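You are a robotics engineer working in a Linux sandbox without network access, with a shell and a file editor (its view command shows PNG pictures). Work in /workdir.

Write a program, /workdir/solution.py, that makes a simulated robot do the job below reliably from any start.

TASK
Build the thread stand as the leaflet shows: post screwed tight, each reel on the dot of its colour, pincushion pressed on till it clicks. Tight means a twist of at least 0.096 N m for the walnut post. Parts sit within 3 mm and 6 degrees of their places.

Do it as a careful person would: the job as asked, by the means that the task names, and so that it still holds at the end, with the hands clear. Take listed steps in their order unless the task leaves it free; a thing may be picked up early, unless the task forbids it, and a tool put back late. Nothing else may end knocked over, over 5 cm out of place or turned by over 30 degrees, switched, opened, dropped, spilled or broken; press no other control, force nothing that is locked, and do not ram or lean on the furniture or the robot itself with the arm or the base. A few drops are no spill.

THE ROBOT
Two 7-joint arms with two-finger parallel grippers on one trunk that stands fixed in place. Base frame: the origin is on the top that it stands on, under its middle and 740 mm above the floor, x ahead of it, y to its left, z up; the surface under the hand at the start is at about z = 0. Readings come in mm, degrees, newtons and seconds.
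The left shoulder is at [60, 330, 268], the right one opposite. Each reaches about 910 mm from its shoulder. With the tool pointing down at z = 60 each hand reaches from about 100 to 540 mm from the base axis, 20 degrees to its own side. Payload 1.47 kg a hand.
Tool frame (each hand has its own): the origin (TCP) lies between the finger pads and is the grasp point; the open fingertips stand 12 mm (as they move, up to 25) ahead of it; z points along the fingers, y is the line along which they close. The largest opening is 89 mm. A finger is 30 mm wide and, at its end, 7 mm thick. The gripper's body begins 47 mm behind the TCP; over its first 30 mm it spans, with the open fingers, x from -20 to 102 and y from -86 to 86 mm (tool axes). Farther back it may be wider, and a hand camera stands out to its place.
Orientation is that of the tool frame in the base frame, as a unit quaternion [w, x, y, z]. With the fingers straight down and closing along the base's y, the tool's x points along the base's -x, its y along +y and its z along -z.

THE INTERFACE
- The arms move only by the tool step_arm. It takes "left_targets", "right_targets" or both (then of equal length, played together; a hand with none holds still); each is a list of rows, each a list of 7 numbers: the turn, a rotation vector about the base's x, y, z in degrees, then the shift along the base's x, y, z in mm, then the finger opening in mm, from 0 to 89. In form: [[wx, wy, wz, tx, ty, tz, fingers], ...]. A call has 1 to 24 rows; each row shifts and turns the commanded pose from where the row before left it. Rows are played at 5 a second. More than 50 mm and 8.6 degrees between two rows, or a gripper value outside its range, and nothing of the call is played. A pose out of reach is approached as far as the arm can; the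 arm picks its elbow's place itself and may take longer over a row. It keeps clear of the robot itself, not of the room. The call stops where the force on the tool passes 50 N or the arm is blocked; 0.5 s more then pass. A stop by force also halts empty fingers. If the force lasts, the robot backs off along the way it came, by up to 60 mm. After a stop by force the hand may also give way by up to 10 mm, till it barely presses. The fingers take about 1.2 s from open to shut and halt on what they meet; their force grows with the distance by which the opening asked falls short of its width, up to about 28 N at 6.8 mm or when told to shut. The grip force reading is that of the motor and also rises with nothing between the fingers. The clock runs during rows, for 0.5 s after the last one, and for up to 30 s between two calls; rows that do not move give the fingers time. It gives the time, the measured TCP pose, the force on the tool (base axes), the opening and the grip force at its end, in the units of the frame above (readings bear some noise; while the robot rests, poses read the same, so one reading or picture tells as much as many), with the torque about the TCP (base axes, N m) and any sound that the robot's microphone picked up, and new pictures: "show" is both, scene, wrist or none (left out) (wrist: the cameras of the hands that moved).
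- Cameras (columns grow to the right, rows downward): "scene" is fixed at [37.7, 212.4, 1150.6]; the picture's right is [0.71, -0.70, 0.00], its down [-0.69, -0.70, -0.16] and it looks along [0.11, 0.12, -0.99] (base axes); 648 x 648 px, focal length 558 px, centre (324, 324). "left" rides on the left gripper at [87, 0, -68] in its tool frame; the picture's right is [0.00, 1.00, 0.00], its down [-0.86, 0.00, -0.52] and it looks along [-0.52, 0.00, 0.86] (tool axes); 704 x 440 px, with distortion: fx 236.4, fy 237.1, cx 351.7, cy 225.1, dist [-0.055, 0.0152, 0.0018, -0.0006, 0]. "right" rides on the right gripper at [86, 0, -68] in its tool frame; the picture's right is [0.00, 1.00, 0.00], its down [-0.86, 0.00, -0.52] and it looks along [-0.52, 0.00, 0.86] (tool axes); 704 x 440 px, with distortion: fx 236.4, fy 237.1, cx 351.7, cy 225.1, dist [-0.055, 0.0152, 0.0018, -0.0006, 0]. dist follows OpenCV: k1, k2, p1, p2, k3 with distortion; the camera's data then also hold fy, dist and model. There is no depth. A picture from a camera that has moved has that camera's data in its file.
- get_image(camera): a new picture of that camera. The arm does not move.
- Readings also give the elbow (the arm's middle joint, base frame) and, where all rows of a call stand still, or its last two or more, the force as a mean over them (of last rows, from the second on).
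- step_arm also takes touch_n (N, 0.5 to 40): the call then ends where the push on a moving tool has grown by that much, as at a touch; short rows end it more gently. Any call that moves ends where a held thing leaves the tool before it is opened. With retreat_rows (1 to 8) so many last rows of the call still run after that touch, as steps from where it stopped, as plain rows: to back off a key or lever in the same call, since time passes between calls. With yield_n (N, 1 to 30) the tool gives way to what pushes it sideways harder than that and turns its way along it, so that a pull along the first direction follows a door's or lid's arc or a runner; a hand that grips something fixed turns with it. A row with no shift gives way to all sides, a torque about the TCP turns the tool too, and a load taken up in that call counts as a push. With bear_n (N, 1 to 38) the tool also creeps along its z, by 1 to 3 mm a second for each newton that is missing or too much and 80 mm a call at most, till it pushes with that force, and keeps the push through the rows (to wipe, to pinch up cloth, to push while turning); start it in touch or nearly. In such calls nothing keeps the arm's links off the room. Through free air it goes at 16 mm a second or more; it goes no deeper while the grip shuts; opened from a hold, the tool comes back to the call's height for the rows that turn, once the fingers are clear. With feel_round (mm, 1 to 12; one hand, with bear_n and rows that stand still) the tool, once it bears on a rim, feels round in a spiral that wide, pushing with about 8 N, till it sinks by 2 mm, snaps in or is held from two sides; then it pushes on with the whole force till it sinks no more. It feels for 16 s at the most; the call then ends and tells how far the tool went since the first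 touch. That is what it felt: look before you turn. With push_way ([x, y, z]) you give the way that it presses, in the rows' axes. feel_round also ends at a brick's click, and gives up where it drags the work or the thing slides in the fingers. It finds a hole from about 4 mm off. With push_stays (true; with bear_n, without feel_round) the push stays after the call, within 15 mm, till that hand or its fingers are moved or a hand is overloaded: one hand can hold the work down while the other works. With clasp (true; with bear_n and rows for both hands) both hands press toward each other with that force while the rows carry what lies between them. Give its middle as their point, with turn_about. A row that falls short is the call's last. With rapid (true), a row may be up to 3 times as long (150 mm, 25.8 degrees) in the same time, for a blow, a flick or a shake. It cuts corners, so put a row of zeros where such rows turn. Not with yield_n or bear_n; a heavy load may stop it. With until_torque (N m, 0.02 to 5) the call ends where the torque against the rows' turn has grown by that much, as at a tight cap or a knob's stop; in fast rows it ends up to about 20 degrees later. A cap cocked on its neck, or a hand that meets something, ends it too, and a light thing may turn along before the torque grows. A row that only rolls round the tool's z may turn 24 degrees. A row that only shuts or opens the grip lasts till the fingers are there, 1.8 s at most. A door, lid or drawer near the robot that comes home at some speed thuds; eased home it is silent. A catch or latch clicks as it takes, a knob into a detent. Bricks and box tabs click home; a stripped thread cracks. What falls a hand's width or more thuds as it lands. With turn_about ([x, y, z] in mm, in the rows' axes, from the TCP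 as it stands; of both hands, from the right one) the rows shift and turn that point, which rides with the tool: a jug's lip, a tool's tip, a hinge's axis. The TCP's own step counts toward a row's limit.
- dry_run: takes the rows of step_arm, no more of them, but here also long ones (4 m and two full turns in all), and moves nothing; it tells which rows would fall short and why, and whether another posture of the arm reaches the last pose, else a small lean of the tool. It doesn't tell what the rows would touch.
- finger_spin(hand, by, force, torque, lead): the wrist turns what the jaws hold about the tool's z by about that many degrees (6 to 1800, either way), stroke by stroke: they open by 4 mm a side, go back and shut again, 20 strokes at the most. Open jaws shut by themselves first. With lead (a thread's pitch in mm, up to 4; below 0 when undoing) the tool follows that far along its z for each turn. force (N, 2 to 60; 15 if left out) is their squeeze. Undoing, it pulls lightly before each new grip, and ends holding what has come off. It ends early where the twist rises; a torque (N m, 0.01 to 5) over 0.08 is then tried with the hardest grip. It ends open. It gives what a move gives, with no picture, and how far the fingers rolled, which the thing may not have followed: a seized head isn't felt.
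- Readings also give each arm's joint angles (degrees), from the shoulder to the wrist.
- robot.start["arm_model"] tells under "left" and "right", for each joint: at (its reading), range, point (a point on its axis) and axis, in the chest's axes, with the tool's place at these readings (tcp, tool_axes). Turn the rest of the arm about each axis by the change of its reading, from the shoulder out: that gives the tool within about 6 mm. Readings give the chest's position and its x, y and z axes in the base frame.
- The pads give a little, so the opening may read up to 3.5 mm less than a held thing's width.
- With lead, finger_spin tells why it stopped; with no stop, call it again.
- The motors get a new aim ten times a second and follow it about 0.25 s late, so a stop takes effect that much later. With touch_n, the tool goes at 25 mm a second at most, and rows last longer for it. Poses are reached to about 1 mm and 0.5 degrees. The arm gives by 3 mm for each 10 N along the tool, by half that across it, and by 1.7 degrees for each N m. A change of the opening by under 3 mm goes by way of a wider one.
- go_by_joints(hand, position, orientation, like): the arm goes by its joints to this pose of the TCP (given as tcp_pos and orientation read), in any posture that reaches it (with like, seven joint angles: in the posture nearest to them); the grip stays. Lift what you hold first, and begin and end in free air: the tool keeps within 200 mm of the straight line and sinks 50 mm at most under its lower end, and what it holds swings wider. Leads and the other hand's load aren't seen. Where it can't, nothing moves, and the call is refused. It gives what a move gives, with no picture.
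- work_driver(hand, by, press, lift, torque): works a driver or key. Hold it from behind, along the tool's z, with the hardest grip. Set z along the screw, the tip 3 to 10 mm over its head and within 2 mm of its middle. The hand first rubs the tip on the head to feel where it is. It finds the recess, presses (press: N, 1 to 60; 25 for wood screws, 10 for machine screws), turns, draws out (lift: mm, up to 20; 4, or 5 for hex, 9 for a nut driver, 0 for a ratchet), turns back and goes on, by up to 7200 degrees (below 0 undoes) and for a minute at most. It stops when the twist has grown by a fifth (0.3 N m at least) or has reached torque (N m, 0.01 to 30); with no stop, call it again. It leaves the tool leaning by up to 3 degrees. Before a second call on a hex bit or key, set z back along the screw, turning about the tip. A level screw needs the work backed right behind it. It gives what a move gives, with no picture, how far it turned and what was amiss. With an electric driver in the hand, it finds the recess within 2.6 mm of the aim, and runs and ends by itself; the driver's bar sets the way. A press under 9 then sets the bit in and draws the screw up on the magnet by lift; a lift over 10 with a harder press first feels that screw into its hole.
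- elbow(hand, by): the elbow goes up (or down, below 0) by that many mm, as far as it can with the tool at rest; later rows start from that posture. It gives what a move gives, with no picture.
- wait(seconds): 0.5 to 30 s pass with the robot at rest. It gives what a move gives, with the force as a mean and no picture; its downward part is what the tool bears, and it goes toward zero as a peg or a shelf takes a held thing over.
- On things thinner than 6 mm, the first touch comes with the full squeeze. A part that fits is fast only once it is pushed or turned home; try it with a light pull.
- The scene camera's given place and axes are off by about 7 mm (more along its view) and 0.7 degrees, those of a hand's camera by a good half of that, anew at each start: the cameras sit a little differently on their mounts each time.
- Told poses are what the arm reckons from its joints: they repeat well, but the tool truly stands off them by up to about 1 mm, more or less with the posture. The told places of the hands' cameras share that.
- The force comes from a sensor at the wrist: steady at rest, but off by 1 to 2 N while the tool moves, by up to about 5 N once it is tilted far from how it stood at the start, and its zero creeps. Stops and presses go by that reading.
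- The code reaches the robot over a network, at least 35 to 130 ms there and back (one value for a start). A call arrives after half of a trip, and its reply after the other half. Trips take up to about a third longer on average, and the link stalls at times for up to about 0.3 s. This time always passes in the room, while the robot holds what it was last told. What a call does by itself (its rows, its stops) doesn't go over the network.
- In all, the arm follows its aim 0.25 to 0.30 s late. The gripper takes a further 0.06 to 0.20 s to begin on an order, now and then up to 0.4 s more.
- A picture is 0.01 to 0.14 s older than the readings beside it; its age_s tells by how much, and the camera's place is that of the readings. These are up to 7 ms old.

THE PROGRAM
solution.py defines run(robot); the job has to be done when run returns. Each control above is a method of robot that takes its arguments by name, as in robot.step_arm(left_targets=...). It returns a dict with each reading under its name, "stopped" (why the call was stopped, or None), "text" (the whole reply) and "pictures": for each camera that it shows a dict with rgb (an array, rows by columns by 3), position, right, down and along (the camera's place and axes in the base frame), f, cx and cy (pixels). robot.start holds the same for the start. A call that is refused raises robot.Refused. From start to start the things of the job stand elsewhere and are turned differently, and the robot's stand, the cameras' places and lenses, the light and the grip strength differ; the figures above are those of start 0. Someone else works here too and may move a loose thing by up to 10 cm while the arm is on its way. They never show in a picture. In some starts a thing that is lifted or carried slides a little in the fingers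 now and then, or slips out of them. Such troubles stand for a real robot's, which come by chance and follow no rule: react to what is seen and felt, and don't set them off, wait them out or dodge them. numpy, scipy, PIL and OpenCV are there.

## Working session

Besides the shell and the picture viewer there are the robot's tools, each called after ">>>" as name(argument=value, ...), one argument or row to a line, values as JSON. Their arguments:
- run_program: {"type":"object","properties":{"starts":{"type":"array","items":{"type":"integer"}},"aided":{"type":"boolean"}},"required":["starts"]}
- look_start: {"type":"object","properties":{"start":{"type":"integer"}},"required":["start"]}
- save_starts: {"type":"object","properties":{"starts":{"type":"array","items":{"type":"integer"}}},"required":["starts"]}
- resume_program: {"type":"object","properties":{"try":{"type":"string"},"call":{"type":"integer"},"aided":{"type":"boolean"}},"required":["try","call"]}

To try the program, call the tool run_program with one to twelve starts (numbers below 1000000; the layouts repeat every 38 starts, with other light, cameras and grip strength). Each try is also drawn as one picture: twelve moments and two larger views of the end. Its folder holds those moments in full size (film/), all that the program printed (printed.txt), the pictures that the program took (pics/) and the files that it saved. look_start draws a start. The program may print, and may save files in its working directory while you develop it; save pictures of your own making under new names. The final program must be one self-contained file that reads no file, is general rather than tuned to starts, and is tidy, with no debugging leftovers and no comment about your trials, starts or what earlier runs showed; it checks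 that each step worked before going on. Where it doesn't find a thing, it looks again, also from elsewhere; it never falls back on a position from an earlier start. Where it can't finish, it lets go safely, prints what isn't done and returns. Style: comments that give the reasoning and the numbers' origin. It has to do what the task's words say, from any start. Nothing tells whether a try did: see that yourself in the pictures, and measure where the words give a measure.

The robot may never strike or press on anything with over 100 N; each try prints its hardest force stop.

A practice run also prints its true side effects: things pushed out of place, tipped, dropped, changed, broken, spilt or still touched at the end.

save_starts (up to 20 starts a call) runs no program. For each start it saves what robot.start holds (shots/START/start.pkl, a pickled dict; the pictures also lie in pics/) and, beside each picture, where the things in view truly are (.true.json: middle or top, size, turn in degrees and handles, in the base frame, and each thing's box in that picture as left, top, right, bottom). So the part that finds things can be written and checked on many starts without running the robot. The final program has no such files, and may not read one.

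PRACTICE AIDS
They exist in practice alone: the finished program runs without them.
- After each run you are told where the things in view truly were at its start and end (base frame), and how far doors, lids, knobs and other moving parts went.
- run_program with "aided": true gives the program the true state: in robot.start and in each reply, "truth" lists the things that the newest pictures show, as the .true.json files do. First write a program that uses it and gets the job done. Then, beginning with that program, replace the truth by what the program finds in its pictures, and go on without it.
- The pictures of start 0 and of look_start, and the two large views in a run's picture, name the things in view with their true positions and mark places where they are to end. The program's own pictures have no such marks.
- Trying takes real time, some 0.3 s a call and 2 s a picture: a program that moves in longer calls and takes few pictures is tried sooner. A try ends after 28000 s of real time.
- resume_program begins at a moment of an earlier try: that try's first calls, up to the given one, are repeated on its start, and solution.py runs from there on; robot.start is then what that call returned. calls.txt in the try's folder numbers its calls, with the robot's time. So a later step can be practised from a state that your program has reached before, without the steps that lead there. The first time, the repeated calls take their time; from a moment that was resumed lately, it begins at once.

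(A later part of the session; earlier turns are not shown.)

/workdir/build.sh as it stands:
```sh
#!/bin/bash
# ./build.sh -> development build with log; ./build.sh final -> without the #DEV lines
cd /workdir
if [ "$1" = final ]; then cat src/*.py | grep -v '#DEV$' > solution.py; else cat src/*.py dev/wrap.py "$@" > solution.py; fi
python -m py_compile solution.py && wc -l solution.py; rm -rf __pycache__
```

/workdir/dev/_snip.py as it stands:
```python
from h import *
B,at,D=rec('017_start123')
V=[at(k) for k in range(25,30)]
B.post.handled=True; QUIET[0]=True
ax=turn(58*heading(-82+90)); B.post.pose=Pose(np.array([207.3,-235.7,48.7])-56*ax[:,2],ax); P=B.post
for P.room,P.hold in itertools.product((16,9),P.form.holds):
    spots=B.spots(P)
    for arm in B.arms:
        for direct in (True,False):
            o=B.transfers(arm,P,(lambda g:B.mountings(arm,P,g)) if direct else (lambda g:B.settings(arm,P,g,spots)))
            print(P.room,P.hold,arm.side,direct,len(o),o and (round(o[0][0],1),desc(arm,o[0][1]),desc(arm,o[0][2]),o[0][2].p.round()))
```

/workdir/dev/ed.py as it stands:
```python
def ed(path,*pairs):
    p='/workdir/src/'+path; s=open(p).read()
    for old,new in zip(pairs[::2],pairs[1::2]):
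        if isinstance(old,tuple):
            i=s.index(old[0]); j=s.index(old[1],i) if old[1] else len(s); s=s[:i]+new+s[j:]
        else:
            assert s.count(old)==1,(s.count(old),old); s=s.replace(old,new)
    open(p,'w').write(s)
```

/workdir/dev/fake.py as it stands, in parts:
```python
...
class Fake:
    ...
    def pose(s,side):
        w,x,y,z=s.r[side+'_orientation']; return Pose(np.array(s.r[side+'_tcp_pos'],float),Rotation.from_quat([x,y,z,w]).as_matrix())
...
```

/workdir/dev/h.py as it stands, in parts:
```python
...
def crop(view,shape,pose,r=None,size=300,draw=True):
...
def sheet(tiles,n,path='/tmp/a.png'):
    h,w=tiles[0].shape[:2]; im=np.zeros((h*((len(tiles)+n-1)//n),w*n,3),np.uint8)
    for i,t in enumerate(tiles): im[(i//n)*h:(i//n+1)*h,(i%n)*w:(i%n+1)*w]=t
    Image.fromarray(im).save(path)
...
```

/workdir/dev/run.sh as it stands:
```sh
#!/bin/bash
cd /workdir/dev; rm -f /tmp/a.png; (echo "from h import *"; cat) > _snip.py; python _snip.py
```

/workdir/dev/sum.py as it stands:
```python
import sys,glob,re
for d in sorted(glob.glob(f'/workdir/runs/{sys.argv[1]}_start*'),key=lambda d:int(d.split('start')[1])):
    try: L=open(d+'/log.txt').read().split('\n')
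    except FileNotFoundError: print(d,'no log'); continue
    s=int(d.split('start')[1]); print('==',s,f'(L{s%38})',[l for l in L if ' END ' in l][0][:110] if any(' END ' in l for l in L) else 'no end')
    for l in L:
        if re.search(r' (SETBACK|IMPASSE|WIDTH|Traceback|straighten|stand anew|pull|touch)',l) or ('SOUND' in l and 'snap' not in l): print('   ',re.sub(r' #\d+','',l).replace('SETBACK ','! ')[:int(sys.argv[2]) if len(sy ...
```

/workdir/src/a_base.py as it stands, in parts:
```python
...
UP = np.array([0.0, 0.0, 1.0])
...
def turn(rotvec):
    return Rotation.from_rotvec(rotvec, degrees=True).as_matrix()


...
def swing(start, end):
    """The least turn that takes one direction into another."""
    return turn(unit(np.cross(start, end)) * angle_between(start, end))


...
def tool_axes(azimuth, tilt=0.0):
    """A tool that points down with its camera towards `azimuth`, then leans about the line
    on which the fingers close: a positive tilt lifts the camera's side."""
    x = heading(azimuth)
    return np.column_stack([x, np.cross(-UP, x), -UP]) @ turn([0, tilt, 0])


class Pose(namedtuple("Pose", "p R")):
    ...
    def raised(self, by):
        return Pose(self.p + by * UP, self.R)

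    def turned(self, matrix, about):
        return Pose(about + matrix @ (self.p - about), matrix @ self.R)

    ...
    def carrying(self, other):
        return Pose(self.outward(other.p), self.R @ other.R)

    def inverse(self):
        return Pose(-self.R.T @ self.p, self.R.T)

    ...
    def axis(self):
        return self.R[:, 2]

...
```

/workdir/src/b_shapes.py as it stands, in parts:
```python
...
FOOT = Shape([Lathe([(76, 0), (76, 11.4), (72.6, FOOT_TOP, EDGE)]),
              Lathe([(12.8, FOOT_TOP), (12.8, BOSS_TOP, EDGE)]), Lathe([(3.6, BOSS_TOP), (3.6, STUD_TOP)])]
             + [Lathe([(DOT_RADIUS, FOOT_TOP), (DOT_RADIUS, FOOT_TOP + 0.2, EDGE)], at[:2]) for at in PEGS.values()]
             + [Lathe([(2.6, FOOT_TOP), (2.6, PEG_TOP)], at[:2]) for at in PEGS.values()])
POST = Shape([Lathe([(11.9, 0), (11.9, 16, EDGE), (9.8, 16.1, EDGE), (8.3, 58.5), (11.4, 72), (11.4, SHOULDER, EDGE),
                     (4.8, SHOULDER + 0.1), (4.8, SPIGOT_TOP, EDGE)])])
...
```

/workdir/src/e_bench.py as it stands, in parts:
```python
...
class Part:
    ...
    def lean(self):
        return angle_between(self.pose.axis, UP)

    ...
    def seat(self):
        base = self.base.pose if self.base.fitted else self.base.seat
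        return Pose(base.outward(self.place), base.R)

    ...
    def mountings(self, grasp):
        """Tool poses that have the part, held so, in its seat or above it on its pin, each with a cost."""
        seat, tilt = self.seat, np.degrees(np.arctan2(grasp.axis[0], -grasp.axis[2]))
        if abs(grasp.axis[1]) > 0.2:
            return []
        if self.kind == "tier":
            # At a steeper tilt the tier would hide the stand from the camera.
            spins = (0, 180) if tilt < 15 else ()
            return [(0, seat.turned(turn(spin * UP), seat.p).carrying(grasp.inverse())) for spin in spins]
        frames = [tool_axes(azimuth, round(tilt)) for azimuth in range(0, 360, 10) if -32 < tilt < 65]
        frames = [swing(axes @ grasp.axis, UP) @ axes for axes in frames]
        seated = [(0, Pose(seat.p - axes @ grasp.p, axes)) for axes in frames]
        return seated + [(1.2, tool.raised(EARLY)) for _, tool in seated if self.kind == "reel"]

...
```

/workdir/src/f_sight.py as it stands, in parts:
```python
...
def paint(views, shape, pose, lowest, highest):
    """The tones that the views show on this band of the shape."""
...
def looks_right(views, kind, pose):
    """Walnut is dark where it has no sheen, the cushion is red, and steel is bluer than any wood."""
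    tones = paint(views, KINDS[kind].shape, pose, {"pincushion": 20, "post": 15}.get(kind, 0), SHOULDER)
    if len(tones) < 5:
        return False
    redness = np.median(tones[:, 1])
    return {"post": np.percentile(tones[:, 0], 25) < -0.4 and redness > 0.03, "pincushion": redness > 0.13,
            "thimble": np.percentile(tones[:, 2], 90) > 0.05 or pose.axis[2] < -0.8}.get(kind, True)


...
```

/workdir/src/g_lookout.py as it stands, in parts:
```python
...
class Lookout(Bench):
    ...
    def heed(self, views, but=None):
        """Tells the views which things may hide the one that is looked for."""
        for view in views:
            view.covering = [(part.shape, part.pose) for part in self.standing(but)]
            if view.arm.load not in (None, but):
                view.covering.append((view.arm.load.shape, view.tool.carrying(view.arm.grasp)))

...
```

>>> run_program(
  starts=[156,168,174,180,184,195],
  aided=false,
)

```text
start 156: the program ran to its end; ended at 871 s after 584 calls; force stops 0; side effects: none; picture: runs/019_start156/film.png
truly, at the start (base frame, mm): iron stand foot middle [500.0, -55.0, 33.0], turned 0.0 degrees; cotton reel middle [383.0, 35.0, 21.0], turned 69.0 degrees; cotton reel middle [351.0, -26.0, 21.0], turned 89.0 degrees; cotton reel middle [169.0, -270.0, 21.0], turned -149.0 degrees; cotton reel middle [369.0, -95.0, 29.0], turned 0.0 degrees; round tier middle [670.0, -69.0, 21.0], turned 0.0 degrees; steel thimble middle [94.0, -190.0, 11.0], turned 72.0 degrees; steel thimble middle [161.0, 85.0, 11.0], turned 70.0 degrees; walnut post middle [875.0, -99.0, 64.0], turned 0.0 degrees; pincushion middle [784.0, -203.0, 22.0], turned 118.0 degrees; spool board middle [220.0, -95.0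, 4.0], turned 0.0 degrees; thread stand leaflet middle [553.0, 309.0, 133.0], turned 1.0 degrees
truly, at the end (base frame, mm): iron stand foot middle [500.0, -55.0, 33.0], turned 0.0 degrees; cotton reel middle [467.0, -89.0, 37.0], turned -31.0 degrees; cotton reel middle [534.0, -88.0, 37.0], turned -11.0 degrees; cotton reel middle [534.0, -22.0, 37.0], turned -119.0 degrees; round tier middle [500.0, -55.0, 109.0], turned 0.0 degrees; steel thimble middle [458.0, -55.0, 114.0], turned 23.0 degrees; steel thimble middle [540.0, -55.0, 114.0], turned 82.0 degrees; walnut post middle [500.0, -55.0, 78.0], turned 177.0 degrees; pincushion middle [500.0, -55.0, 143.0], turned 103.0 degrees
the post is not seen in its seat; trying again
The thread stand is built.

start 168: the program ran to its end; ended at 929 s after 599 calls; force stops 0; side effects: none; picture: runs/019_start168/film.png
truly, at the start (base frame, mm): iron stand foot middle [245.0, 200.0, 33.0], turned -90.0 degrees; cotton reel middle [401.0, 694.0, 21.0], turned 72.0 degrees; cotton reel middle [96.0, 222.0, 21.0], turned -164.0 degrees; cotton reel middle [242.0, 687.0, 16.0], turned 5.0 degrees; cotton reel middle [323.0, 542.0, 21.0], turned -71.0 degrees; round tier middle [231.0, 30.0, 21.0], turned -90.0 degrees; steel thimble middle [11.0, 700.0, 11.0], turned -14.0 degrees; steel thimble middle [145.0, 603.0, 9.0], turned 87.0 degrees; walnut post middle [201.0, -175.0, 64.0], turned -90.0 degrees; pincushion middle [276.0, -114.0, 30.0], turned -59.0 degrees; tier board middle [231.0, -55.0, 10.0], turned -90.0 degrees; thread stand leaflet middle [619.0, 193.0, 133.0], turned -91.0 degrees; gingham napkin middle [559.0, -197.0, 20.0], its own corners [[464.0, -145.0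, 1.0], [502.0, -244.0, 1.0], [565.0, -322.0, 1.0], [677.0, -142.0, 2.0]], 23% lying open; spool board middle [205.0, 480.0, 4.0], turned -90.0 degrees
truly, at the end (base frame, mm): iron stand foot middle [245.0, 200.0, 33.0], turned -90.0 degrees; cotton reel middle [211.0, 234.0, 37.0], turned -102.0 degrees; cotton reel middle [211.0, 166.0, 37.0], turned 175.0 degrees; cotton reel middle [279.0, 166.0, 37.0], turned -36.0 degrees; cotton reel middle [278.0, 234.0, 37.0], turned -52.0 degrees; round tier middle [245.0, 200.0, 109.0], turned -90.0 degrees; steel thimble middle [245.0, 160.0, 114.0], turned -125.0 degrees; steel thimble middle [245.0, 241.0, 114.0], turned -114.0 degrees; pincushion middle [245.0, 200.0, 143.0], turned -59.0 degrees
the left arm stopped on its way: stopped in row 10 (left hand): the held thing left the tool; the commanded pose is now the measured one; trying again
the green reel is not held so that it can be put on; trying again
The thread stand is built.

start 174: the program ran to its end; ended at 636 s after 395 calls; force stops 0; side effects: none; picture: runs/019_start174/film.png
truly, at the start (base frame, mm): iron stand foot middle [489.0, -43.0, 33.0], turned 0.0 degrees; cotton reel middle [304.0, -95.0, 29.0], turned 0.0 degrees; cotton reel middle [269.0, 62.0, 21.0], turned 114.0 degrees; cotton reel middle [146.0, -28.0, 21.0], turned -7.0 degrees; cotton reel middle [351.0, 33.0, 21.0], turned 154.0 degrees; round tier middle [670.0, -69.0, 21.0], turned 0.0 degrees; steel thimble middle [340.0, -31.0, 11.0], turned -95.0 degrees; steel thimble middle [242.0, 5.0, 11.0], turned 18.0 degrees; walnut post middle [875.0, -99.0, 64.0], turned 0.0 degrees; pincushion middle [619.0, 36.0, 22.0], turned -179.0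 degrees; thread stand leaflet middle [373.0, 308.0, 133.0], turned -2.0 degrees; tier board middle [755.0, -69.0, 10.0], turned 0.0 degrees; spool board middle [220.0, -95.0, 4.0], turned 0.0 degrees
truly, at the end (base frame, mm): iron stand foot middle [489.0, -43.0, 33.0], turned 0.0 degrees; cotton reel middle [456.0, -78.0, 37.0], turned -150.0 degrees; cotton reel middle [524.0, -76.0, 37.0], turned 44.0 degrees; cotton reel middle [522.0, -9.0, 37.0], turned -2.0 degrees; cotton reel middle [455.0, -10.0, 37.0], turned -96.0 degrees; round tier middle [490.0, -43.0, 109.0], turned -1.0 degrees; steel thimble middle [448.0, -43.0, 114.0], turned -165.0 degrees; steel thimble middle [530.0, -43.0, 114.0], turned 7.0 degrees; walnut post middle [489.0, -43.0, 78.0], turned -14.0 degrees; pincushion middle [489.0, -43.0, 143.0], turned -179.0 degrees; thread stand leaflet middle [373.0, 308.0, 133.0], turned -2.0 degrees; lunch napkin middle [760.0, 550.0, 12.0], its own corners [[683.0, 474.0, 11.0], [690.0, 473.0, 12.0], [688.0, 479.0, 13.0], [687.0, 480.0, 14.0]], 26% lying open
the post is not seen in its seat; trying again
The thread stand is built.

start 180: the program ran to its end; ended at 1110 s after 691 calls; force stops 0; side effects: none; picture: runs/019_start180/film.png
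truly, at the start (base frame, mm): iron stand foot middle [277.0, 204.0, 33.0], turned -87.0 degrees; cotton reel middle [281.0, 360.0, 21.0], turned -159.0 degrees; cotton reel middle [345.0, 439.0, 21.0], turned -130.0 degrees; cotton reel middle [311.0, 563.0, 21.0], turned -31.0 degrees; cotton reel middle [90.0, 203.0, 21.0], turned -17.0 degrees; round tier middle [231.0, 30.0, 21.0], turned -90.0 degrees; walnut post middle [201.0, -175.0, 64.0], turned -90.0 degrees; pincushion middle [320.0, -151.0, 19.0], turned 25.0 degrees; thread stand leaflet middle [623.0, 301.0, 133.0], turned -90.0 degrees; spool board middle [205.0, 480.0, 4.0], turned -90.0 degrees; gingham napkin middle [559.0, -197.0, 20.0], its own corners [[464.0, -145.0, 1.0], [502.0, -244.0, 1.0], [565.0, -322.0, 1.0], [677.0, -142.0, 2.0]], 23% lying open; tier board middle [231.0, -55.0, 10.0], turned -90.0 degrees
truly, at the end (base frame, mm): iron stand foot middle [277.0, 204.0, 33.0], turned -87.0 degrees; cotton reel middle [242.0, 236.0, 37.0], turned 5.0 degrees; cotton reel middle [245.0, 169.0, 37.0], turned 109.0 degrees; cotton reel middle [312.0, 172.0, 37.0], turned -115.0 degrees; cotton reel middle [309.0, 239.0, 37.0], turned 112.0 degrees; round tier middle [277.0, 203.0, 109.0], turned -87.0 degrees; steel thimble middle [274.0, 244.0, 114.0], turned 49.0 degrees; steel thimble middle [279.0, 163.0, 114.0], turned 59.0 degrees; walnut post middle [277.0, 204.0, 78.0], turned -86.0 degrees; pincushion middle [277.0, 204.0, 143.0], turned -18.0 degrees
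the right arm stopped on its way: stopped in row 11 (right hand): the held thing left the tool; the commanded pose is now the measured one; trying again
the left arm stopped on its way: stopped in row 8 (left hand): the held thing left the tool; the commanded pose is now the measured one; trying again
the tier is not where it was seen; trying again
the right arm stopped on its way: stopped in row 8 (right hand): the held thing left the tool; the commanded pose is now the measured one; trying again
The thread stand is built.

start 184: the program ran to its end; ended at 764 s after 480 calls; force stops 0; side effects: none; picture: runs/019_start184/film.png
truly, at the start (base frame, mm): iron stand foot middle [194.0, 156.0, 33.0], turned -92.0 degrees; cotton reel middle [303.0, 393.0, 21.0], turned 111.0 degrees; cotton reel middle [40.0, 687.0, 21.0], turned -21.0 degrees; cotton reel middle [47.0, 515.0, 21.0], turned 168.0 degrees; cotton reel middle [223.0, 410.0, 21.0], turned 83.0 degrees; round tier middle [181.0, -20.0, 21.0], turned -90.0 degrees; steel thimble middle [255.0, 355.0, 11.0], turned 18.0 degrees; steel thimble middle [103.0, 527.0, 9.0], turned 89.0 degrees; walnut post middle [151.0, -225.0, 64.0], turned -90.0 degrees; pincushion middle [275.0, -157.0, 22.0], turned 56.0 degrees; thread stand leaflet middle [559.0, 144.0, 133.0], turned -89.0 degrees; gingham napkin middle [509.0, -247.0, 20.0], its own corners [[414.0, -195.0, 1.0], [452.0, -293.0, 1.0], [515.0, -372.0, 1.0], [627.0, -192.0, 2.0]], 23% lying open; tier board middle [181.0, -105.0, 10.0], turned -90.0 degrees; spool board middle [155.0, 430.0, 4.0], turned -90.0 degrees; lunch napkin middle [800.0, -110.0, 12.0], its own corners [[724.0, -33.0, 11.0], [723.0, -40.0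, 12.0], [729.0, -38.0, 13.0], [730.0, -37.0, 14.0]], 26% lying open
truly, at the end (base frame, mm): iron stand foot middle [194.0, 156.0, 33.0], turned -92.0 degrees; cotton reel middle [161.0, 190.0, 37.0], turned 51.0 degrees; cotton reel middle [159.0, 124.0, 37.0], turned -140.0 degrees; cotton reel middle [227.0, 121.0, 37.0], turned 27.0 degrees; cotton reel middle [228.0, 189.0, 37.0], turned 92.0 degrees; round tier middle [194.0, 156.0, 109.0], turned -93.0 degrees; steel thimble middle [192.0, 114.0, 114.0], turned -107.0 degrees; steel thimble middle [196.0, 196.0, 114.0], turned 85.0 degrees; walnut post middle [194.0, 156.0, 78.0], turned -112.0 degrees; pincushion middle [194.0, 156.0, 143.0], turned 56.0 degrees
The thread stand is built.

start 195: the program ran to its end; ended at 968 s after 721 calls; force stops 0; side effects: none; picture: runs/019_start195/film.png
truly, at the start (base frame, mm): iron stand foot middle [195.0, -250.0, 33.0], turned -90.0 degrees; cotton reel middle [240.0, -119.0, 21.0], turned 57.0 degrees; cotton reel middle [54.0, 106.0, 21.0], turned 163.0 degrees; cotton reel middle [156.0, 109.0, 29.0], turned -15.0 degrees; cotton reel middle [273.0, -48.0, 21.0], turned 99.0 degrees; round tier middle [181.0, -420.0, 21.0], turned -90.0 degrees; steel thimble middle [235.0, 27.0, 11.0], turned 133.0 degrees; steel thimble middle [291.0, -110.0, 11.0], turned -9.0 degrees; walnut post middle [151.0, -625.0, 64.0], turned -90.0 degrees; pincushion middle [64.0, -652.0, 22.0], turned -164.0 degrees; thread stand leaflet middle [557.0, -214.0, 133.0], turned -89.0 degrees; spool board middle [155.0, 30.0, 4.0], turned -90.0 degrees; tier board middle [181.0, -505.0, 10.0], turned -90.0 degrees
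truly, at the end (base frame, mm): iron stand foot middle [230.0, -236.0, 33.0], turned -89.0 degrees; cotton reel middle [196.0, -203.0, 37.0], turned -133.0 degrees; cotton reel middle [197.0, -271.0, 37.0], turned -136.0 degrees; cotton reel middle [264.0, -270.0, 37.0], turned -35.0 degrees; cotton reel middle [263.0, -202.0, 37.0], turned 120.0 degrees; round tier middle [230.0, -236.0, 109.0], turned -90.0 degrees; steel thimble middle [229.0, -195.0, 114.0], turned -156.0 degrees; steel thimble middle [230.0, -277.0, 114.0], turned -32.0 degrees; walnut post middle [230.0, -236.0, 78.0], turned -89.0 degrees; pincushion middle [230.0, -236.0, 143.0], turned -164.0 degrees
the yellow reel is not where it was seen; trying again
The thread stand is built.
```

```bash
cd /workdir; python dev/sum.py 019 140; for s in 156 174; do grep -B7 -A12 "SETBACK the post is not seen" runs/019_start$s/log.txt | grep -v " dry \| reach "| cut -c1-150; echo; done; grep -h "sits post" runs/019*/log.txt runs/017*/log.txt | cut -d' ' -f4- | tr '\n' ';'
```

```text
== 156 (L4) 871s #584 v82 END [] cpu 177.81
    236s v26 feel [0.7 3.0 2.3] [1.3 -0.8 7.7] right joints allow a turn about the tool's z of: [50.0, -290.0] | the right tool went since the f
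    241s v27 ! the post is not seen in its seat
== 168 (L16) 929s #599 v96 END [] cpu 201.48
    195s v24 WIDTH post 22.80 10.00 [201.2 -173.5 134.5] 
    198s v24 WIDTH post 10.00 0.00 [274.7 5.3 218.8] stopped in row 10 (left hand): the held thing left the tool; the commanded pose is now the
    198s v24 ! the left arm stopped on its way: stopped in row 10 (left hand): the held thing left the tool; the commanded pose is now the measu
    464s v44 ! the green reel is not held so that it can be put on
    912s v95 feel [-0.4 -0.2 0.1] [-2.5 1.0 2.6] left joints allow a turn about the tool's z of: [280.0, -190.0] | the left tool went since the 
== 174 (L22) 636s #395 v71 END [] cpu 120.02
    172s v24 ! the post is not seen in its seat
    621s v70 feel [-0.9 -0.3 0.0] [-1.5 -0.8 4.7] right joints allow a turn about the tool's z of: [140.0, -250.0] | the right tool went since t
== 180 (L28) 1110s #691 v118 END [] cpu 200.28
    445s v41 WIDTH red reel 31.60 0.00 [270.8 323.9 197.8] stopped in row 11 (right hand): the held thing left the tool; the commanded pose is n
    445s v41 ! the right arm stopped on its way: stopped in row 11 (right hand): the held thing left the tool; the commanded pose is now the mea
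    695s v66 WIDTH tier 24.10 0.00 [273.1 133.4 210.0] stopped in row 8 (left hand): the held thing left the tool; the commanded pose is now the
    695s v66 ! the left arm stopped on its way: stopped in row 8 (left hand): the held thing left the tool; the commanded pose is now the measur
    736s v73 ! the tier is not where it was seen
    990s v108 WIDTH pincushion 45.20 0.00 [351.5 84.6 174.6] stopped in row 8 (right hand): the held thing left the tool; the commanded pose is 
    990s v108 ! the right arm stopped on its way: stopped in row 8 (right hand): the held thing left the tool; the commanded pose is now the mea
    1092s v117 feel [-2.7 0.6 1.8] [0.8 -1.2 6.0] right joints allow a turn about the tool's z of: [180.0, -40.0] | the right tool went since th
== 184 (L32) 764s #480 v77 END [] cpu 158.67
    745s v76 feel [-1.2 0.6 0.2] [-2.3 2.4 5.2] left joints allow a turn about the tool's z of: [290.0, -190.0] | the left tool went since the f
== 195 (L5) 968s #721 v89 END [] cpu 168.87
    602s v51 ! the yellow reel is not where it was seen
215s #141 v26 aim [-0.3 0.2 9.1] [-0.1 -0.0 -0.0]
217s #142 v26 slide post [0.0 -0.7 6.4] [1.5 -0.1 1.1] 22.80 stopped in row 6 (right hand): the force
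218s #143 v26 slide post [0.2 0.1 6.5] [2.1 -0.5 1.0] 22.80 stopped in row 5 (right hand): the force
236s #144 v26 feel [0.7 3.0 2.3] [1.3 -0.8 7.7] right joints allow a turn about the tool's z of: [50.0, -290.0] | the right tool went since the first 
237s #145 v26 slide post [0.5 -0.4 2.2] [1.9 -0.4 1.4] 22.80 stopped in row 4 (right hand): the force
241s #148 v27 stand foot 0.79 [0.2 0.8 0.8] [0.1 0.1 0.0]
241s #148 v27 sits post 0.20 [-0.9 -0.1 0.1] [-0.0 0.0 0.0]
241s #148 v27 SETBACK the post is not seen in its seat
263s #167 v32 stand foot 0.86 [0.1 -0.5 -0.2] [-0.0 -0.0 -0.1]
263s #167 v32 on pin post 0.00 None
263s #167 v32 found post  0.65 [421.4 -31.8 23.2] 95.81 [0.0 0.0 0.0 0.0]
263s #169 v32 plan post right False 16.00 3.49 r459 th41 roll121 t-28
287s #172 v33 examine post 0.75 0.68 [420.4 -32.2 23.2] 94.96
287s #172 v33 neighbour blue reel 0.78
287s #172 v33 neighbour red reel 0.68
287s #172 v33 neighbour yellow reel 0.66
289s #174 v34 examine post 0.66 0.54 [418.8 -31.3 25.1] 94.63
293s #176 v34 grip post 22.80 [1.3 -0.3 0.3]

160s #110 v22 stand foot 0.75 [0.2 1.6 0.3] [0.0 0.0 0.0]
164s #113 v23 grasp post 0.64 0.79 22.80 [0.3 0.8 -0.2] [-0.6 0.6 -0.0]
164s #113 v23 stand foot 0.78 [-0.2 -0.5 0.4] [-0.0 0.1 -0.1]
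166s #115 v23 aim [0.0 0.1 9.9] [0.0 0.1 0.0]
169s #116 v23 slide post [-0.2 -0.5 -0.2] [-0.7 0.0 0.1] 22.80 stopped in row 8 (right hand): the force
172s #119 v24 stand foot 0.78 [0.5 0.3 0.1] [-0.1 -0.0 0.0]
172s #119 v24 sits post 0.68 [-0.8 0.0 0.4] [0.0 -0.0 -0.0]
172s #119 v24 SETBACK the post is not seen in its seat
188s #135 v29 stand foot 0.80 [-0.1 -0.3 -0.4] [-0.0 0.0 -0.1]
188s #135 v29 on pin post 0.62 [0.1 -0.1 -1.2]
194s #139 v30 stand foot 0.85 [0.2 0.1 -0.2] [-0.1 -0.1 -0.0]
194s #139 v30 sits post 0.68 [0.6 0.3 0.1] [-0.0 -0.0 0.0]
260s #142 v30 spin [-0.5 0.1 -1.7] fingers rolled: 900.0 | strokes: 7
306s #143 v30 spin [-0.6 0.5 -3.2] fingers rolled: 528.0 | strokes: 6 | stopped: the twist at the wrist rose to the torque asked for
310s #146 v31 stand foot 0.85 [-0.3 0.0 -0.2] [-0.1 0.1 -0.0]
310s #146 v31 sits post 0.69 [0.9 0.2 0.4] [-0.0 -0.0 0.0]
310s #148 v31 plan green reel right True 16.00 0.59 r313 th74 roll-59 t-10

sits post 0.20 [-0.9 -0.1 0.1] [-0.0 0.0 0.0];sits post 0.75 [0.9 -0.1 0.7] [-0.0 0.0 0.0];sits post 0.71 [0.8 -0.7 0.5] [0.0 0.0 0.0];sits post 0.76 [-0.8 -0.3 0.6] [-0.0 -0.0 -0.1];sits post 0.63 [0.4 -0.1 0.7] [0.0 0.0 -0.0];sits post 0.72 [0.6 0.6 1.1] [0.0 0.0 -0.0];sits post 0.69 [-0.2 0.4 0.8] [0.0 0.0 -0.0];sits post 0.68 [-0.8 0.0 0.4] [0.0 -0.0 -0.0];sits post 0.68 [0.6 0.3 0.1] [-0.0 -0.0 0.0];sits post 0.69 [0.9 0.2 0.4] [-0.0 -0.0 0.0];sits post 0.58 [0.5 -0.1 -0.0] [0.0 -0.0 0.0];sits post 0.67 [0.3 -0.0 -0.1] [0.0 -0.0 -0.0];sits post 0.66 [-0.1 -0.3 -0.4] [0.0 0.0 -0.0];sits post 0.62 [0.7 0.1 0.2] [-0.0 0.0 -0.0];sits post 0.65 [0.5 -0.3 0.5] [-0.0 0.0 -0.0];sits post 0.65 [-0.5 -0.1 0.9] [-0.0 -0.0 0.0];sits post 0.60 [0.9 -0.1 1.1] [0.0 0.0 0.1];sits post 0.62 [0.5 -0.7 1.1] [0.0 0.0 -0.0];sits post 0.66 [-0.4 0.0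 0.5] [-0.0 0.0 -0.0];sits post 0.60 [-0.2 0.1 -0.1] [0.0 0.0 -0.0];sits post 0.69 [-0.1 0.1 -0.1] [0.0 -0.0 0.0];sits post 0.72 [0.1 0.0 0.3] [0.0 0.0 -0.0];sits post 0.62 [-0.4 -0.1 -0.6] [-0.0 0.0 0.0];sits post 0.69 [-0.3 0.2 -0.3] [0.0 -0.0 0.0];sits post 0.69 [-0.2 0.3 0.6] [-0.0 -0.0 0.1];sits post 0.61 [-0.0 -0.2 0.1] [0.0 -0.0 -0.0];sits post 0.70 [-0.1 -0.2 -0.2] [-0.0 -0.0 -0.0];sits post 0.66 [0.1 -0.1 -0.2] [-0.0 -0.0 -0.0];sits post 0.51 [-0.5 -0.0 -0.6] [0.0 0.0 0.0];sits post 0.72 [-0.2 0.4 -1.2] [0.0 0.0 0.0];sits post 0.79 [-0.0 0.0 -0.0] [-0.0 -0.0 0.0];sits post 0.49 [0.8 -0.2 0.3] [-0.0 0.0 0.0];sits post 0.67 [-0.1 0.0 0.1] [0.0 0.0 0.0];sits post 0.73 [0.1 -0.3 0.3] [-0.0 0.0 -0.0];
```

```bash
cd /workdir; grep -B16 "SETBACK the post is not seen" runs/019_start156/log.txt | grep -v " dry \| reach "| cut -c1-420; dev/run.sh <<'EOF'
B,at,D=rec('019_start156')
tiles=[]
for k in (25,26,27,28):
    v=at(k); tiles.append(crop(v,FOOT,B.foot.pose.raised(10),size=420,draw=False))
v=at(26); tiles.append(crop(v,POST,v.tool.carrying(v.arm.grasp),size=420))
B,at,D=rec('019_start174'); v=at(24); B.heed([v],B.post); p=B.post.seat
t=paint([v],POST,p,15,75); print(len(t),np.percentile(t[:,0],25),np.median(t[:,1]))
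tiles.append(crop(v,POST,p,size=420))
sheet(tiles,3)
EOF
```

```text
194s #126 v23 examine post 0.75 0.68 [872.8 -98.9 64.2] 0.00
196s #128 v24 examine post 0.77 0.84 [874.6 -99.1 63.2] 0.00
201s #130 v24 grip post 22.80 [1.4 -0.5 0.7]
204s #133 v24 mount post r512 th33 roll-33 t40
208s #136 v25 grasp post 0.71 0.71 22.80 [-0.3 0.9 0.2] [1.0 0.0 0.2]
208s #136 v25 stand foot 0.80 [-0.4 -1.3 0.5] [0.0 0.1 0.0]
213s #139 v26 grasp post 0.76 0.76 22.80 [-0.1 0.3 -0.2] [0.4 0.0 0.2]
213s #139 v26 stand foot 0.81 [0.2 -0.1 0.7] [0.1 0.1 -0.0]
215s #141 v26 aim [-0.3 0.2 9.1] [-0.1 -0.0 -0.0]
217s #142 v26 slide post [0.0 -0.7 6.4] [1.5 -0.1 1.1] 22.80 stopped in row 6 (right hand): the force
218s #143 v26 slide post [0.2 0.1 6.5] [2.1 -0.5 1.0] 22.80 stopped in row 5 (right hand): the force
236s #144 v26 feel [0.7 3.0 2.3] [1.3 -0.8 7.7] right joints allow a turn about the tool's z of: [50.0, -290.0] | the right tool went since the first touch: [-0.1, 2.9, -3.9]
237s #145 v26 slide post [0.5 -0.4 2.2] [1.9 -0.4 1.4] 22.80 stopped in row 4 (right hand): the force
241s #148 v27 stand foot 0.79 [0.2 0.8 0.8] [0.1 0.1 0.0]
241s #148 v27 sits post 0.20 [-0.9 -0.1 0.1] [-0.0 0.0 0.0]
241s #148 v27 SETBACK the post is not seen in its seat
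39 -0.9402886033058167 0.028021566569805145
```

View /tmp/a.png

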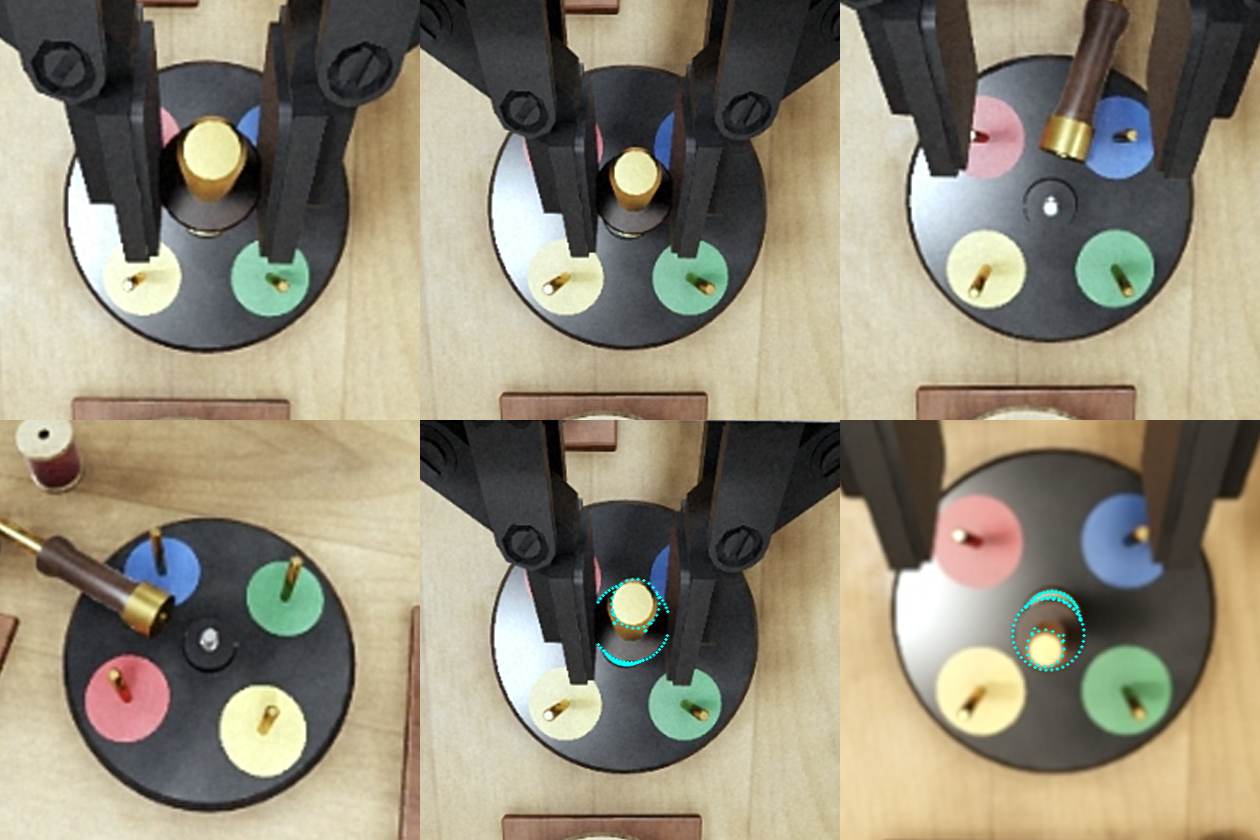

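```bash
cd /workdir/dev; cat > /tmp/e.py <<'EOF'
from ed import ed
ed('e_bench.py',
("        if abs(grasp.axis[1]) > 0.2:\n            return []","        frames = [swing(axes @ grasp.axis"),
"""        # At a steep tilt the camera sees a part end on: the tier then hides the stand, and the post its own lean.
        if abs(grasp.axis[1]) > 0.2 or not -32 < tilt < (15 if self.kind in ("tier", "post") else 65):
            return []
        if self.kind == "tier":
            return [(0, seat.turned(turn(spin * UP), seat.p).carrying(grasp.inverse())) for spin in (0, 180)]
        frames = [tool_axes(azimuth, round(tilt)) for azimuth in range(0, 360, 10)]
""")
ed('f_sight.py','"post": 15}','"post": 18}')
EOF
PYTHONPATH=. python /tmp/e.py; cd ..; grep -A28 "WIDTH tier" runs/019_start180/log.txt | grep -v " dry \| reach "| cut -c1-130; grep -B12 -A8 "is not held so" runs/019_start168/log.txt | cut -c1-230
```

```text
695s #412 v66 WIDTH tier 24.10 0.00 [273.1 133.4 210.0] stopped in row 8 (left hand): the held thing left the tool; the commanded 
695s #412 v66 SETBACK the left arm stopped on its way: stopped in row 8 (left hand): the held thing left the tool; the commanded p
715s #429 v71 found tier  0.91 [241.2 47.7 20.5] 0.00 [0.0 0.0 0.0 0.0]
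715s #431 v71 plan tier left True 16.00 0.29 r335 th-57 roll87 t-0
734s #434 v72 examine tier 0.93 0.86 [241.3 48.4 20.7] 0.00
736s #436 v73 examine tier 0.52 0.04 [241.3 48.4 20.7] 0.00
736s #436 v73 found tier  0.87 [227.7 -18.4 21.5] 0.00 [0.0 0.0 0.0 0.0]
736s #436 v73 SETBACK the tier is not where it was seen
739s #439 v73 plan tier left True 16.00 0.29 r387 th-64 roll94 t0
742s #442 v74 examine tier 0.91 0.84 [227.7 -18.2 20.8] 0.00
742s #442 v74 neighbour pincushion 0.76
744s #444 v75 examine tier 0.90 0.83 [227.5 -18.3 21.0] 0.00
748s #446 v75 grip tier 24.10 [0.1 0.5 0.4]
750s #449 v75 mount tier r250 th-30 roll63 t0
753s #452 v76 grasp tier 0.74 0.74 24.10 [0.4 -1.1 -0.0] [0.1 0.0 -0.1]
753s #452 v76 stand foot 0.75 [-0.6 0.1 -0.8] [0.0 0.2 -0.2]
756s #455 v77 grasp tier 0.74 0.74 24.10 [-0.5 0.0 0.0] [0.0 0.0 0.1]
756s #455 v77 stand foot 0.79 [-0.3 0.2 -0.5] [0.0 0.2 0.1]
758s #457 v77 aim [0.7 0.1 40.1] [-0.1 0.0 -0.1]
763s #458 v77 slide tier [-0.8 0.6 0.3] [-0.4 0.5 0.8] 24.10 stopped in row 23 (left hand): the force
767s #461 v78 stand foot 0.73 [-0.5 0.0 -0.3] [0.0 0.1 -0.2]
767s #461 v78 sits tier 0.70 [-0.3 0.3 -0.0] [-0.0 -0.0 0.4]
792s #480 v83 found thimble  0.72 [14.7 585.3 8.7] 0.00 [0.0 0.0 0.0 0.0]
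442s #237 v41 reach True r388 th62 roll33 t60
442s #237 v41 plan green reel left True 16.00 0.99 r388 th62 roll33 t60
447s #240 v42 examine green reel 0.64 0.57 [241.8 688.4 15.9] 90.49
447s #240 v42 tint [38.8 8.5 -38.8 -8.5]
447s #240 v42 neighbour red reel 0.72
449s #242 v43 examine green reel 0.63 0.58 [241.6 689.4 14.1] 89.82
449s #242 v43 tint [38.6 8.0 -38.6 -8.0]
454s #244 v43 grip green reel 32.00 [-2.3 1.9 -2.2]
456s #247 v43 reach True r283 th-39 roll-41 t-30
456s #247 v43 mount green reel r283 th-39 roll-41 t-30
464s #251 v44 grasp green reel 0.36 0.49 32.00 [-6.6 0.1 1.4] [-0.0 10.4 0.3]
464s #251 v44 stand foot 0.80 [0.3 1.1 -0.5] [-0.2 -0.0 -0.2]
464s #251 v44 SETBACK the green reel is not held so that it can be put on
467s #254 v44 dry left hand would fall short: row 15 (row 15: joint 6 at its end (1 is at the shoulder); short by 5.0 mm and 7.0 degrees; another posture of the arm reaches the last pose)
467s #255 v44 dry left hand would fall short: row 12 (row 12: joint 6 at its end (1 is at the shoulder); short by 7.0 mm and 9.0 degrees; another posture of the arm reaches the last pose)
467s #255 v44 reach False r389 th-37 roll117 t-28
467s #256 v44 reach True r389 th-39 roll-121 t-28
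467s #256 v44 set down green reel r389 th-39 roll-121 t-28 [363.5 87.5 38.0]
470s #259 v45 grasp green reel 0.42 0.42 32.00 [-2.7 0.5 0.4] [0.0 -0.0 -0.0]
475s #261 v45 set [0.1 0.0 -2.6] [-0.1 0.6 0.8] stopped in row 12 (left hand): the force on the tool changed
493s #269 v45 reach True r274 th-37 roll-33 t-10
```

```bash
cd /workdir; ./build.sh; cd dev; python fake.py 4 2>&1 | head -6; cp ../solution.py /tmp/sol_020.py
```

```text
2139 solution.py
4 337 []
plan post right False 16.00 2.91 r839 roll-1 t40
set down post r551 roll-10 t40 [601.7 -230.0 83.4]
plan post right True 16.00 0.33 r559 roll-10 t0
mount post r519 roll-32 t0
plan green reel right True 16.00 0.59 r489 roll-48 t-10
```

>>> run_program(
  starts=[203,204,207,209,225,226],
  aided=false,
)

```text
start 203: the program ran to its end; ended at 743 s after 498 calls; force stops 0; side effects: none; picture: runs/020_start203/film.png
truly, at the start (base frame, mm): iron stand foot middle [195.0, 150.0, 33.0], turned -90.0 degrees; cotton reel middle [144.0, 567.0, 29.0], turned -17.0 degrees; cotton reel middle [-13.0, 524.0, 21.0], turned 160.0 degrees; cotton reel middle [324.0, 676.0, 21.0], turned 104.0 degrees; cotton reel middle [312.0, 438.0, 21.0], turned 54.0 degrees; round tier middle [181.0, -20.0, 21.0], turned -90.0 degrees; steel thimble middle [233.0, 360.0, 11.0], turned 90.0 degrees; steel thimble middle [286.0, 360.0, 11.0], turned 64.0 degrees; walnut post middle [151.0, -225.0, 64.0], turned -90.0 degrees; pincushion middle [223.0, -292.0, 22.0], turned 99.0 degrees; thread stand leaflet middle [558.0, 129.0, 133.0], turned -92.0 degrees; tier board middle [181.0, -105.0, 10.0], turned -90.0 degrees; gingham napkin middle [509.0, -247.0, 20.0], its own corners [[414.0, -195.0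, 1.0], [452.0, -293.0, 1.0], [515.0, -372.0, 1.0], [627.0, -192.0, 2.0]], 23% lying open
truly, at the end (base frame, mm): iron stand foot middle [195.0, 150.0, 33.0], turned -90.0 degrees; cotton reel middle [162.0, 185.0, 37.0], turned -150.0 degrees; cotton reel middle [162.0, 116.0, 37.0], turned -66.0 degrees; cotton reel middle [229.0, 117.0, 37.0], turned 35.0 degrees; cotton reel middle [228.0, 184.0, 37.0], turned 64.0 degrees; round tier middle [195.0, 151.0, 109.0], turned -88.0 degrees; steel thimble middle [196.0, 110.0, 114.0], turned 110.0 degrees; steel thimble middle [193.0, 191.0, 114.0], turned 128.0 degrees; walnut post middle [195.0, 150.0, 78.0], turned -98.0 degrees; pincushion middle [195.0, 150.0, 143.0], turned 115.0 degrees
The thread stand is built.

start 204: the program ran to its end; ended at 1150 s after 730 calls; force stops 0; side effects: none; picture: runs/020_start204/film.png
truly, at the start (base frame, mm): iron stand foot middle [255.0, -198.0, 33.0], turned -91.0 degrees; cotton reel middle [339.0, -64.0, 21.0], turned -38.0 degrees; cotton reel middle [49.0, 189.0, 21.0], turned 56.0 degrees; cotton reel middle [216.0, 178.0, 29.0], turned 118.0 degrees; cotton reel middle [348.0, 187.0, 21.0], turned 112.0 degrees; round tier middle [231.0, -370.0, 21.0], turned -90.0 degrees; steel thimble middle [107.0, 187.0, 11.0], turned -93.0 degrees; steel thimble middle [158.0, 184.0, 11.0], turned 38.0 degrees; walnut post middle [201.0, -575.0, 64.0], turned -90.0 degrees; pincushion middle [89.0, -636.0, 22.0], turned -100.0 degrees; thread stand leaflet middle [605.0, -251.0, 133.0], turned -90.0 degrees; spool board middle [205.0, 80.0, 4.0], turned -90.0 degrees; tier board middle [231.0, -455.0, 10.0], turned -90.0 degrees
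truly, at the end (base frame, mm): iron stand foot middle [255.0, -198.0, 33.0], turned -91.0 degrees; cotton reel middle [221.0, -164.0, 37.0], turned 71.0 degrees; cotton reel middle [220.0, -231.0, 37.0], turned -126.0 degrees; cotton reel middle [289.0, -232.0, 37.0], turned 58.0 degrees; cotton reel middle [289.0, -164.0, 37.0], turned 131.0 degrees; round tier middle [255.0, -198.0, 109.0], turned -90.0 degrees; steel thimble middle [255.0, -239.0, 114.0], turned 23.0 degrees; steel thimble middle [255.0, -156.0, 114.0], turned -85.0 degrees; walnut post middle [255.0, -198.0, 78.0], turned -82.0 degrees; pincushion middle [255.0, -198.0, 143.0], turned -100.0 degrees
the left arm stopped on its way: stopped in row 21 (left hand): the held thing left the tool; the commanded pose is now the measured one; trying again
the right arm stopped on its way: stopped in row 20 (right hand): the held thing left the tool; the commanded pose is now the measured one; trying again
the thimble does not lie as it seemed; trying again
the thimble does not lie as it seemed; trying again
the thimble does not lie as it seemed; trying again
the thimble does not lie as it seemed; trying again
the fingers closed to 0 mm on the thimble; trying again
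the thimble is not where it was seen; trying again
The thread stand is built.

start 207: the program ran to its end; ended at 741 s after 445 calls; force stops 0; side effects: none; picture: runs/020_start207/film.png
truly, at the start (base frame, mm): iron stand foot middle [195.0, 150.0, 33.0], turned -90.0 degrees; cotton reel middle [297.0, 374.0, 21.0], turned -153.0 degrees; cotton reel middle [236.0, 433.0, 21.0], turned 70.0 degrees; cotton reel middle [156.0, 584.0, 29.0], turned 138.0 degrees; cotton reel middle [274.0, 287.0, 21.0], turned 48.0 degrees; round tier middle [181.0, -20.0, 21.0], turned -90.0 degrees; steel thimble middle [225.0, 294.0, 11.0], turned 178.0 degrees; steel thimble middle [180.0, 501.0, 19.0], turned -169.0 degrees; walnut post middle [151.0, -225.0, 64.0], turned -90.0 degrees; thread stand leaflet middle [555.0, 195.0, 133.0], turned -95.0 degrees; spool board middle [155.0, 430.0, 4.0], turned -90.0 degrees; gingham napkin middle [509.0, -247.0, 20.0], its own corners [[414.0, -195.0, 1.0], [452.0, -293.0, 1.0], [515.0, -372.0, 1.0], [627.0, -192.0, 2.0]], 23% lying open
truly, at the end (base frame, mm): iron stand foot middle [194.0, 150.0, 33.0], turned -90.0 degrees; cotton reel middle [161.0, 184.0, 37.0], turned 132.0 degrees; cotton reel middle [161.0, 117.0, 37.0], turned -78.0 degrees; cotton reel middle [228.0, 116.0, 37.0], turned 66.0 degrees; cotton reel middle [228.0, 183.0, 37.0], turned 56.0 degrees; round tier middle [195.0, 149.0, 109.0], turned -89.0 degrees; steel thimble middle [195.0, 108.0, 114.0], turned -113.0 degrees; steel thimble middle [194.0, 190.0, 114.0], turned 62.0 degrees; walnut post middle [194.0, 150.0, 78.0], turned -112.0 degrees; pincushion middle [194.0, 150.0, 143.0], turned 14.0 degrees
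The thread stand is built.

start 209: the program ran to its end; ended at 763 s after 456 calls; force stops 0; side effects: none; picture: runs/020_start209/film.png
truly, at the start (base frame, mm): iron stand foot middle [212.0, 158.0, 33.0], turned -93.0 degrees; cotton reel middle [70.0, 146.0, 21.0], turned -63.0 degrees; cotton reel middle [224.0, 678.0, 21.0], turned -112.0 degrees; cotton reel middle [166.0, 568.0, 29.0], turned -39.0 degrees; cotton reel middle [221.0, 383.0, 21.0], turned 6.0 degrees; round tier middle [181.0, -20.0, 21.0], turned -90.0 degrees; steel thimble middle [270.0, 335.0, 11.0], turned 159.0 degrees; steel thimble middle [65.0, 639.0, 11.0], turned 14.0 degrees; walnut post middle [151.0, -225.0, 64.0], turned -90.0 degrees; pincushion middle [209.0, -204.0, 30.0], turned 90.0 degrees; thread stand leaflet middle [557.0, 181.0, 133.0], turned -87.0 degrees; spool board middle [155.0, 430.0, 4.0], turned -90.0 degrees; gingham napkin middle [509.0, -247.0, 20.0], its own corners [[414.0, -195.0, 1.0], [452.0, -293.0, 1.0], [515.0, -372.0, 1.0], [627.0, -192.0, 2.0]], 23% lying open
truly, at the end (base frame, mm): iron stand foot middle [212.0, 158.0, 33.0], turned -93.0 degrees; cotton reel middle [181.0, 194.0, 37.0], turned 26.0 degrees; cotton reel middle [177.0, 127.0, 37.0], turned 126.0 degrees; cotton reel middle [244.0, 123.0, 37.0], turned -119.0 degrees; cotton reel middle [248.0, 190.0, 37.0], turned -1.0 degrees; round tier middle [213.0, 158.0, 109.0], turned -94.0 degrees; steel thimble middle [210.0, 117.0, 114.0], turned -149.0 degrees; steel thimble middle [215.0, 199.0, 114.0], turned 95.0 degrees; walnut post middle [212.0, 158.0, 78.0], turned -97.0 degrees; pincushion middle [212.0, 158.0, 143.0], turned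 90.0 degrees
the thimble is not where it was seen; trying again
the thimble is not where it was seen; trying again
The thread stand is built.

start 225: the program ran to its end; ended at 736 s after 452 calls; force stops 0; side effects: none; picture: runs/020_start225/film.png
truly, at the start (base frame, mm): iron stand foot middle [492.0, -50.0, 33.0], turned 0.0 degrees; cotton reel middle [109.0, 123.0, 21.0], turned -8.0 degrees; cotton reel middle [342.0, -2.0, 21.0], turned -7.0 degrees; cotton reel middle [269.0, 3.0, 21.0], turned -69.0 degrees; cotton reel middle [163.0, -102.0, 29.0], turned -117.0 degrees; round tier middle [820.0, 12.0, 19.0], turned -89.0 degrees; steel thimble middle [132.0, -29.0, 11.0], turned 141.0 degrees; steel thimble middle [66.0, -212.0, 11.0], turned 80.0 degrees; walnut post middle [875.0, -99.0, 64.0], turned 0.0 degrees; pincushion middle [652.0, 45.0, 22.0], turned -13.0 degrees; thread stand leaflet middle [520.0, 314.0, 133.0], turned 0.0 degrees; tier board middle [755.0, -69.0, 10.0], turned 0.0 degrees; spool board middle [220.0, -95.0, 4.0], turned 0.0 degrees
truly, at the end (base frame, mm): iron stand foot middle [492.0, -50.0, 33.0], turned 0.0 degrees; cotton reel middle [458.0, -84.0, 37.0], turned -69.0 degrees; cotton reel middle [526.0, -84.0, 37.0], turned -101.0 degrees; cotton reel middle [526.0, -16.0, 37.0], turned -49.0 degrees; cotton reel middle [458.0, -17.0, 37.0], turned -16.0 degrees; round tier middle [492.0, -51.0, 109.0], turned 179.0 degrees; steel thimble middle [533.0, -51.0, 114.0], turned 126.0 degrees; steel thimble middle [451.0, -50.0, 114.0], turned -21.0 degrees; walnut post middle [492.0, -50.0, 78.0], turned -12.0 degrees; pincushion middle [492.0, -50.0, 143.0], turned -13.0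 degrees
The thread stand is built.

start 226: the program ran to its end; ended at 723 s after 441 calls; force stops 0; side effects: none; picture: runs/020_start226/film.png
truly, at the start (base frame, mm): iron stand foot middle [542.0, -72.0, 33.0], turned -1.0 degrees; cotton reel middle [303.0, -67.0, 21.0], turned -140.0 degrees; cotton reel middle [562.0, -258.0, 21.0], turned 16.0 degrees; cotton reel middle [149.0, -154.0, 29.0], turned -166.0 degrees; cotton reel middle [223.0, 48.0, 21.0], turned 165.0 degrees; round tier middle [720.0, -119.0, 21.0], turned 0.0 degrees; steel thimble middle [273.0, -334.0, 11.0], turned 173.0 degrees; steel thimble middle [176.0, -36.0, 11.0], turned -164.0 degrees; walnut post middle [925.0, -149.0, 64.0], turned 0.0 degrees; pincushion middle [887.0, -90.0, 30.0], turned -115.0 degrees; tier board middle [805.0, -119.0, 10.0], turned 0.0 degrees; thread stand leaflet middle [550.0, 257.0, 133.0], turned -4.0 degrees; spool board middle [270.0, -145.0, 4.0], turned 0.0 degrees
truly, at the end (base frame, mm): iron stand foot middle [542.0, -72.0, 33.0], turned -1.0 degrees; cotton reel middle [507.0, -105.0, 37.0], turned 121.0 degrees; cotton reel middle [575.0, -107.0, 37.0], turned -65.0 degrees; cotton reel middle [576.0, -39.0, 37.0], turned 145.0 degrees; cotton reel middle [509.0, -38.0, 37.0], turned -94.0 degrees; round tier middle [542.0, -72.0, 109.0], turned -1.0 degrees; steel thimble middle [501.0, -72.0, 114.0], turned 153.0 degrees; steel thimble middle [583.0, -73.0, 114.0], turned 175.0 degrees; walnut post middle [542.0, -72.0, 78.0], turned -8.0 degrees; pincushion middle [542.0, -72.0, 143.0], turned -130.0 degrees
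the thimble is not where it was seen; trying again
The thread stand is built.
```

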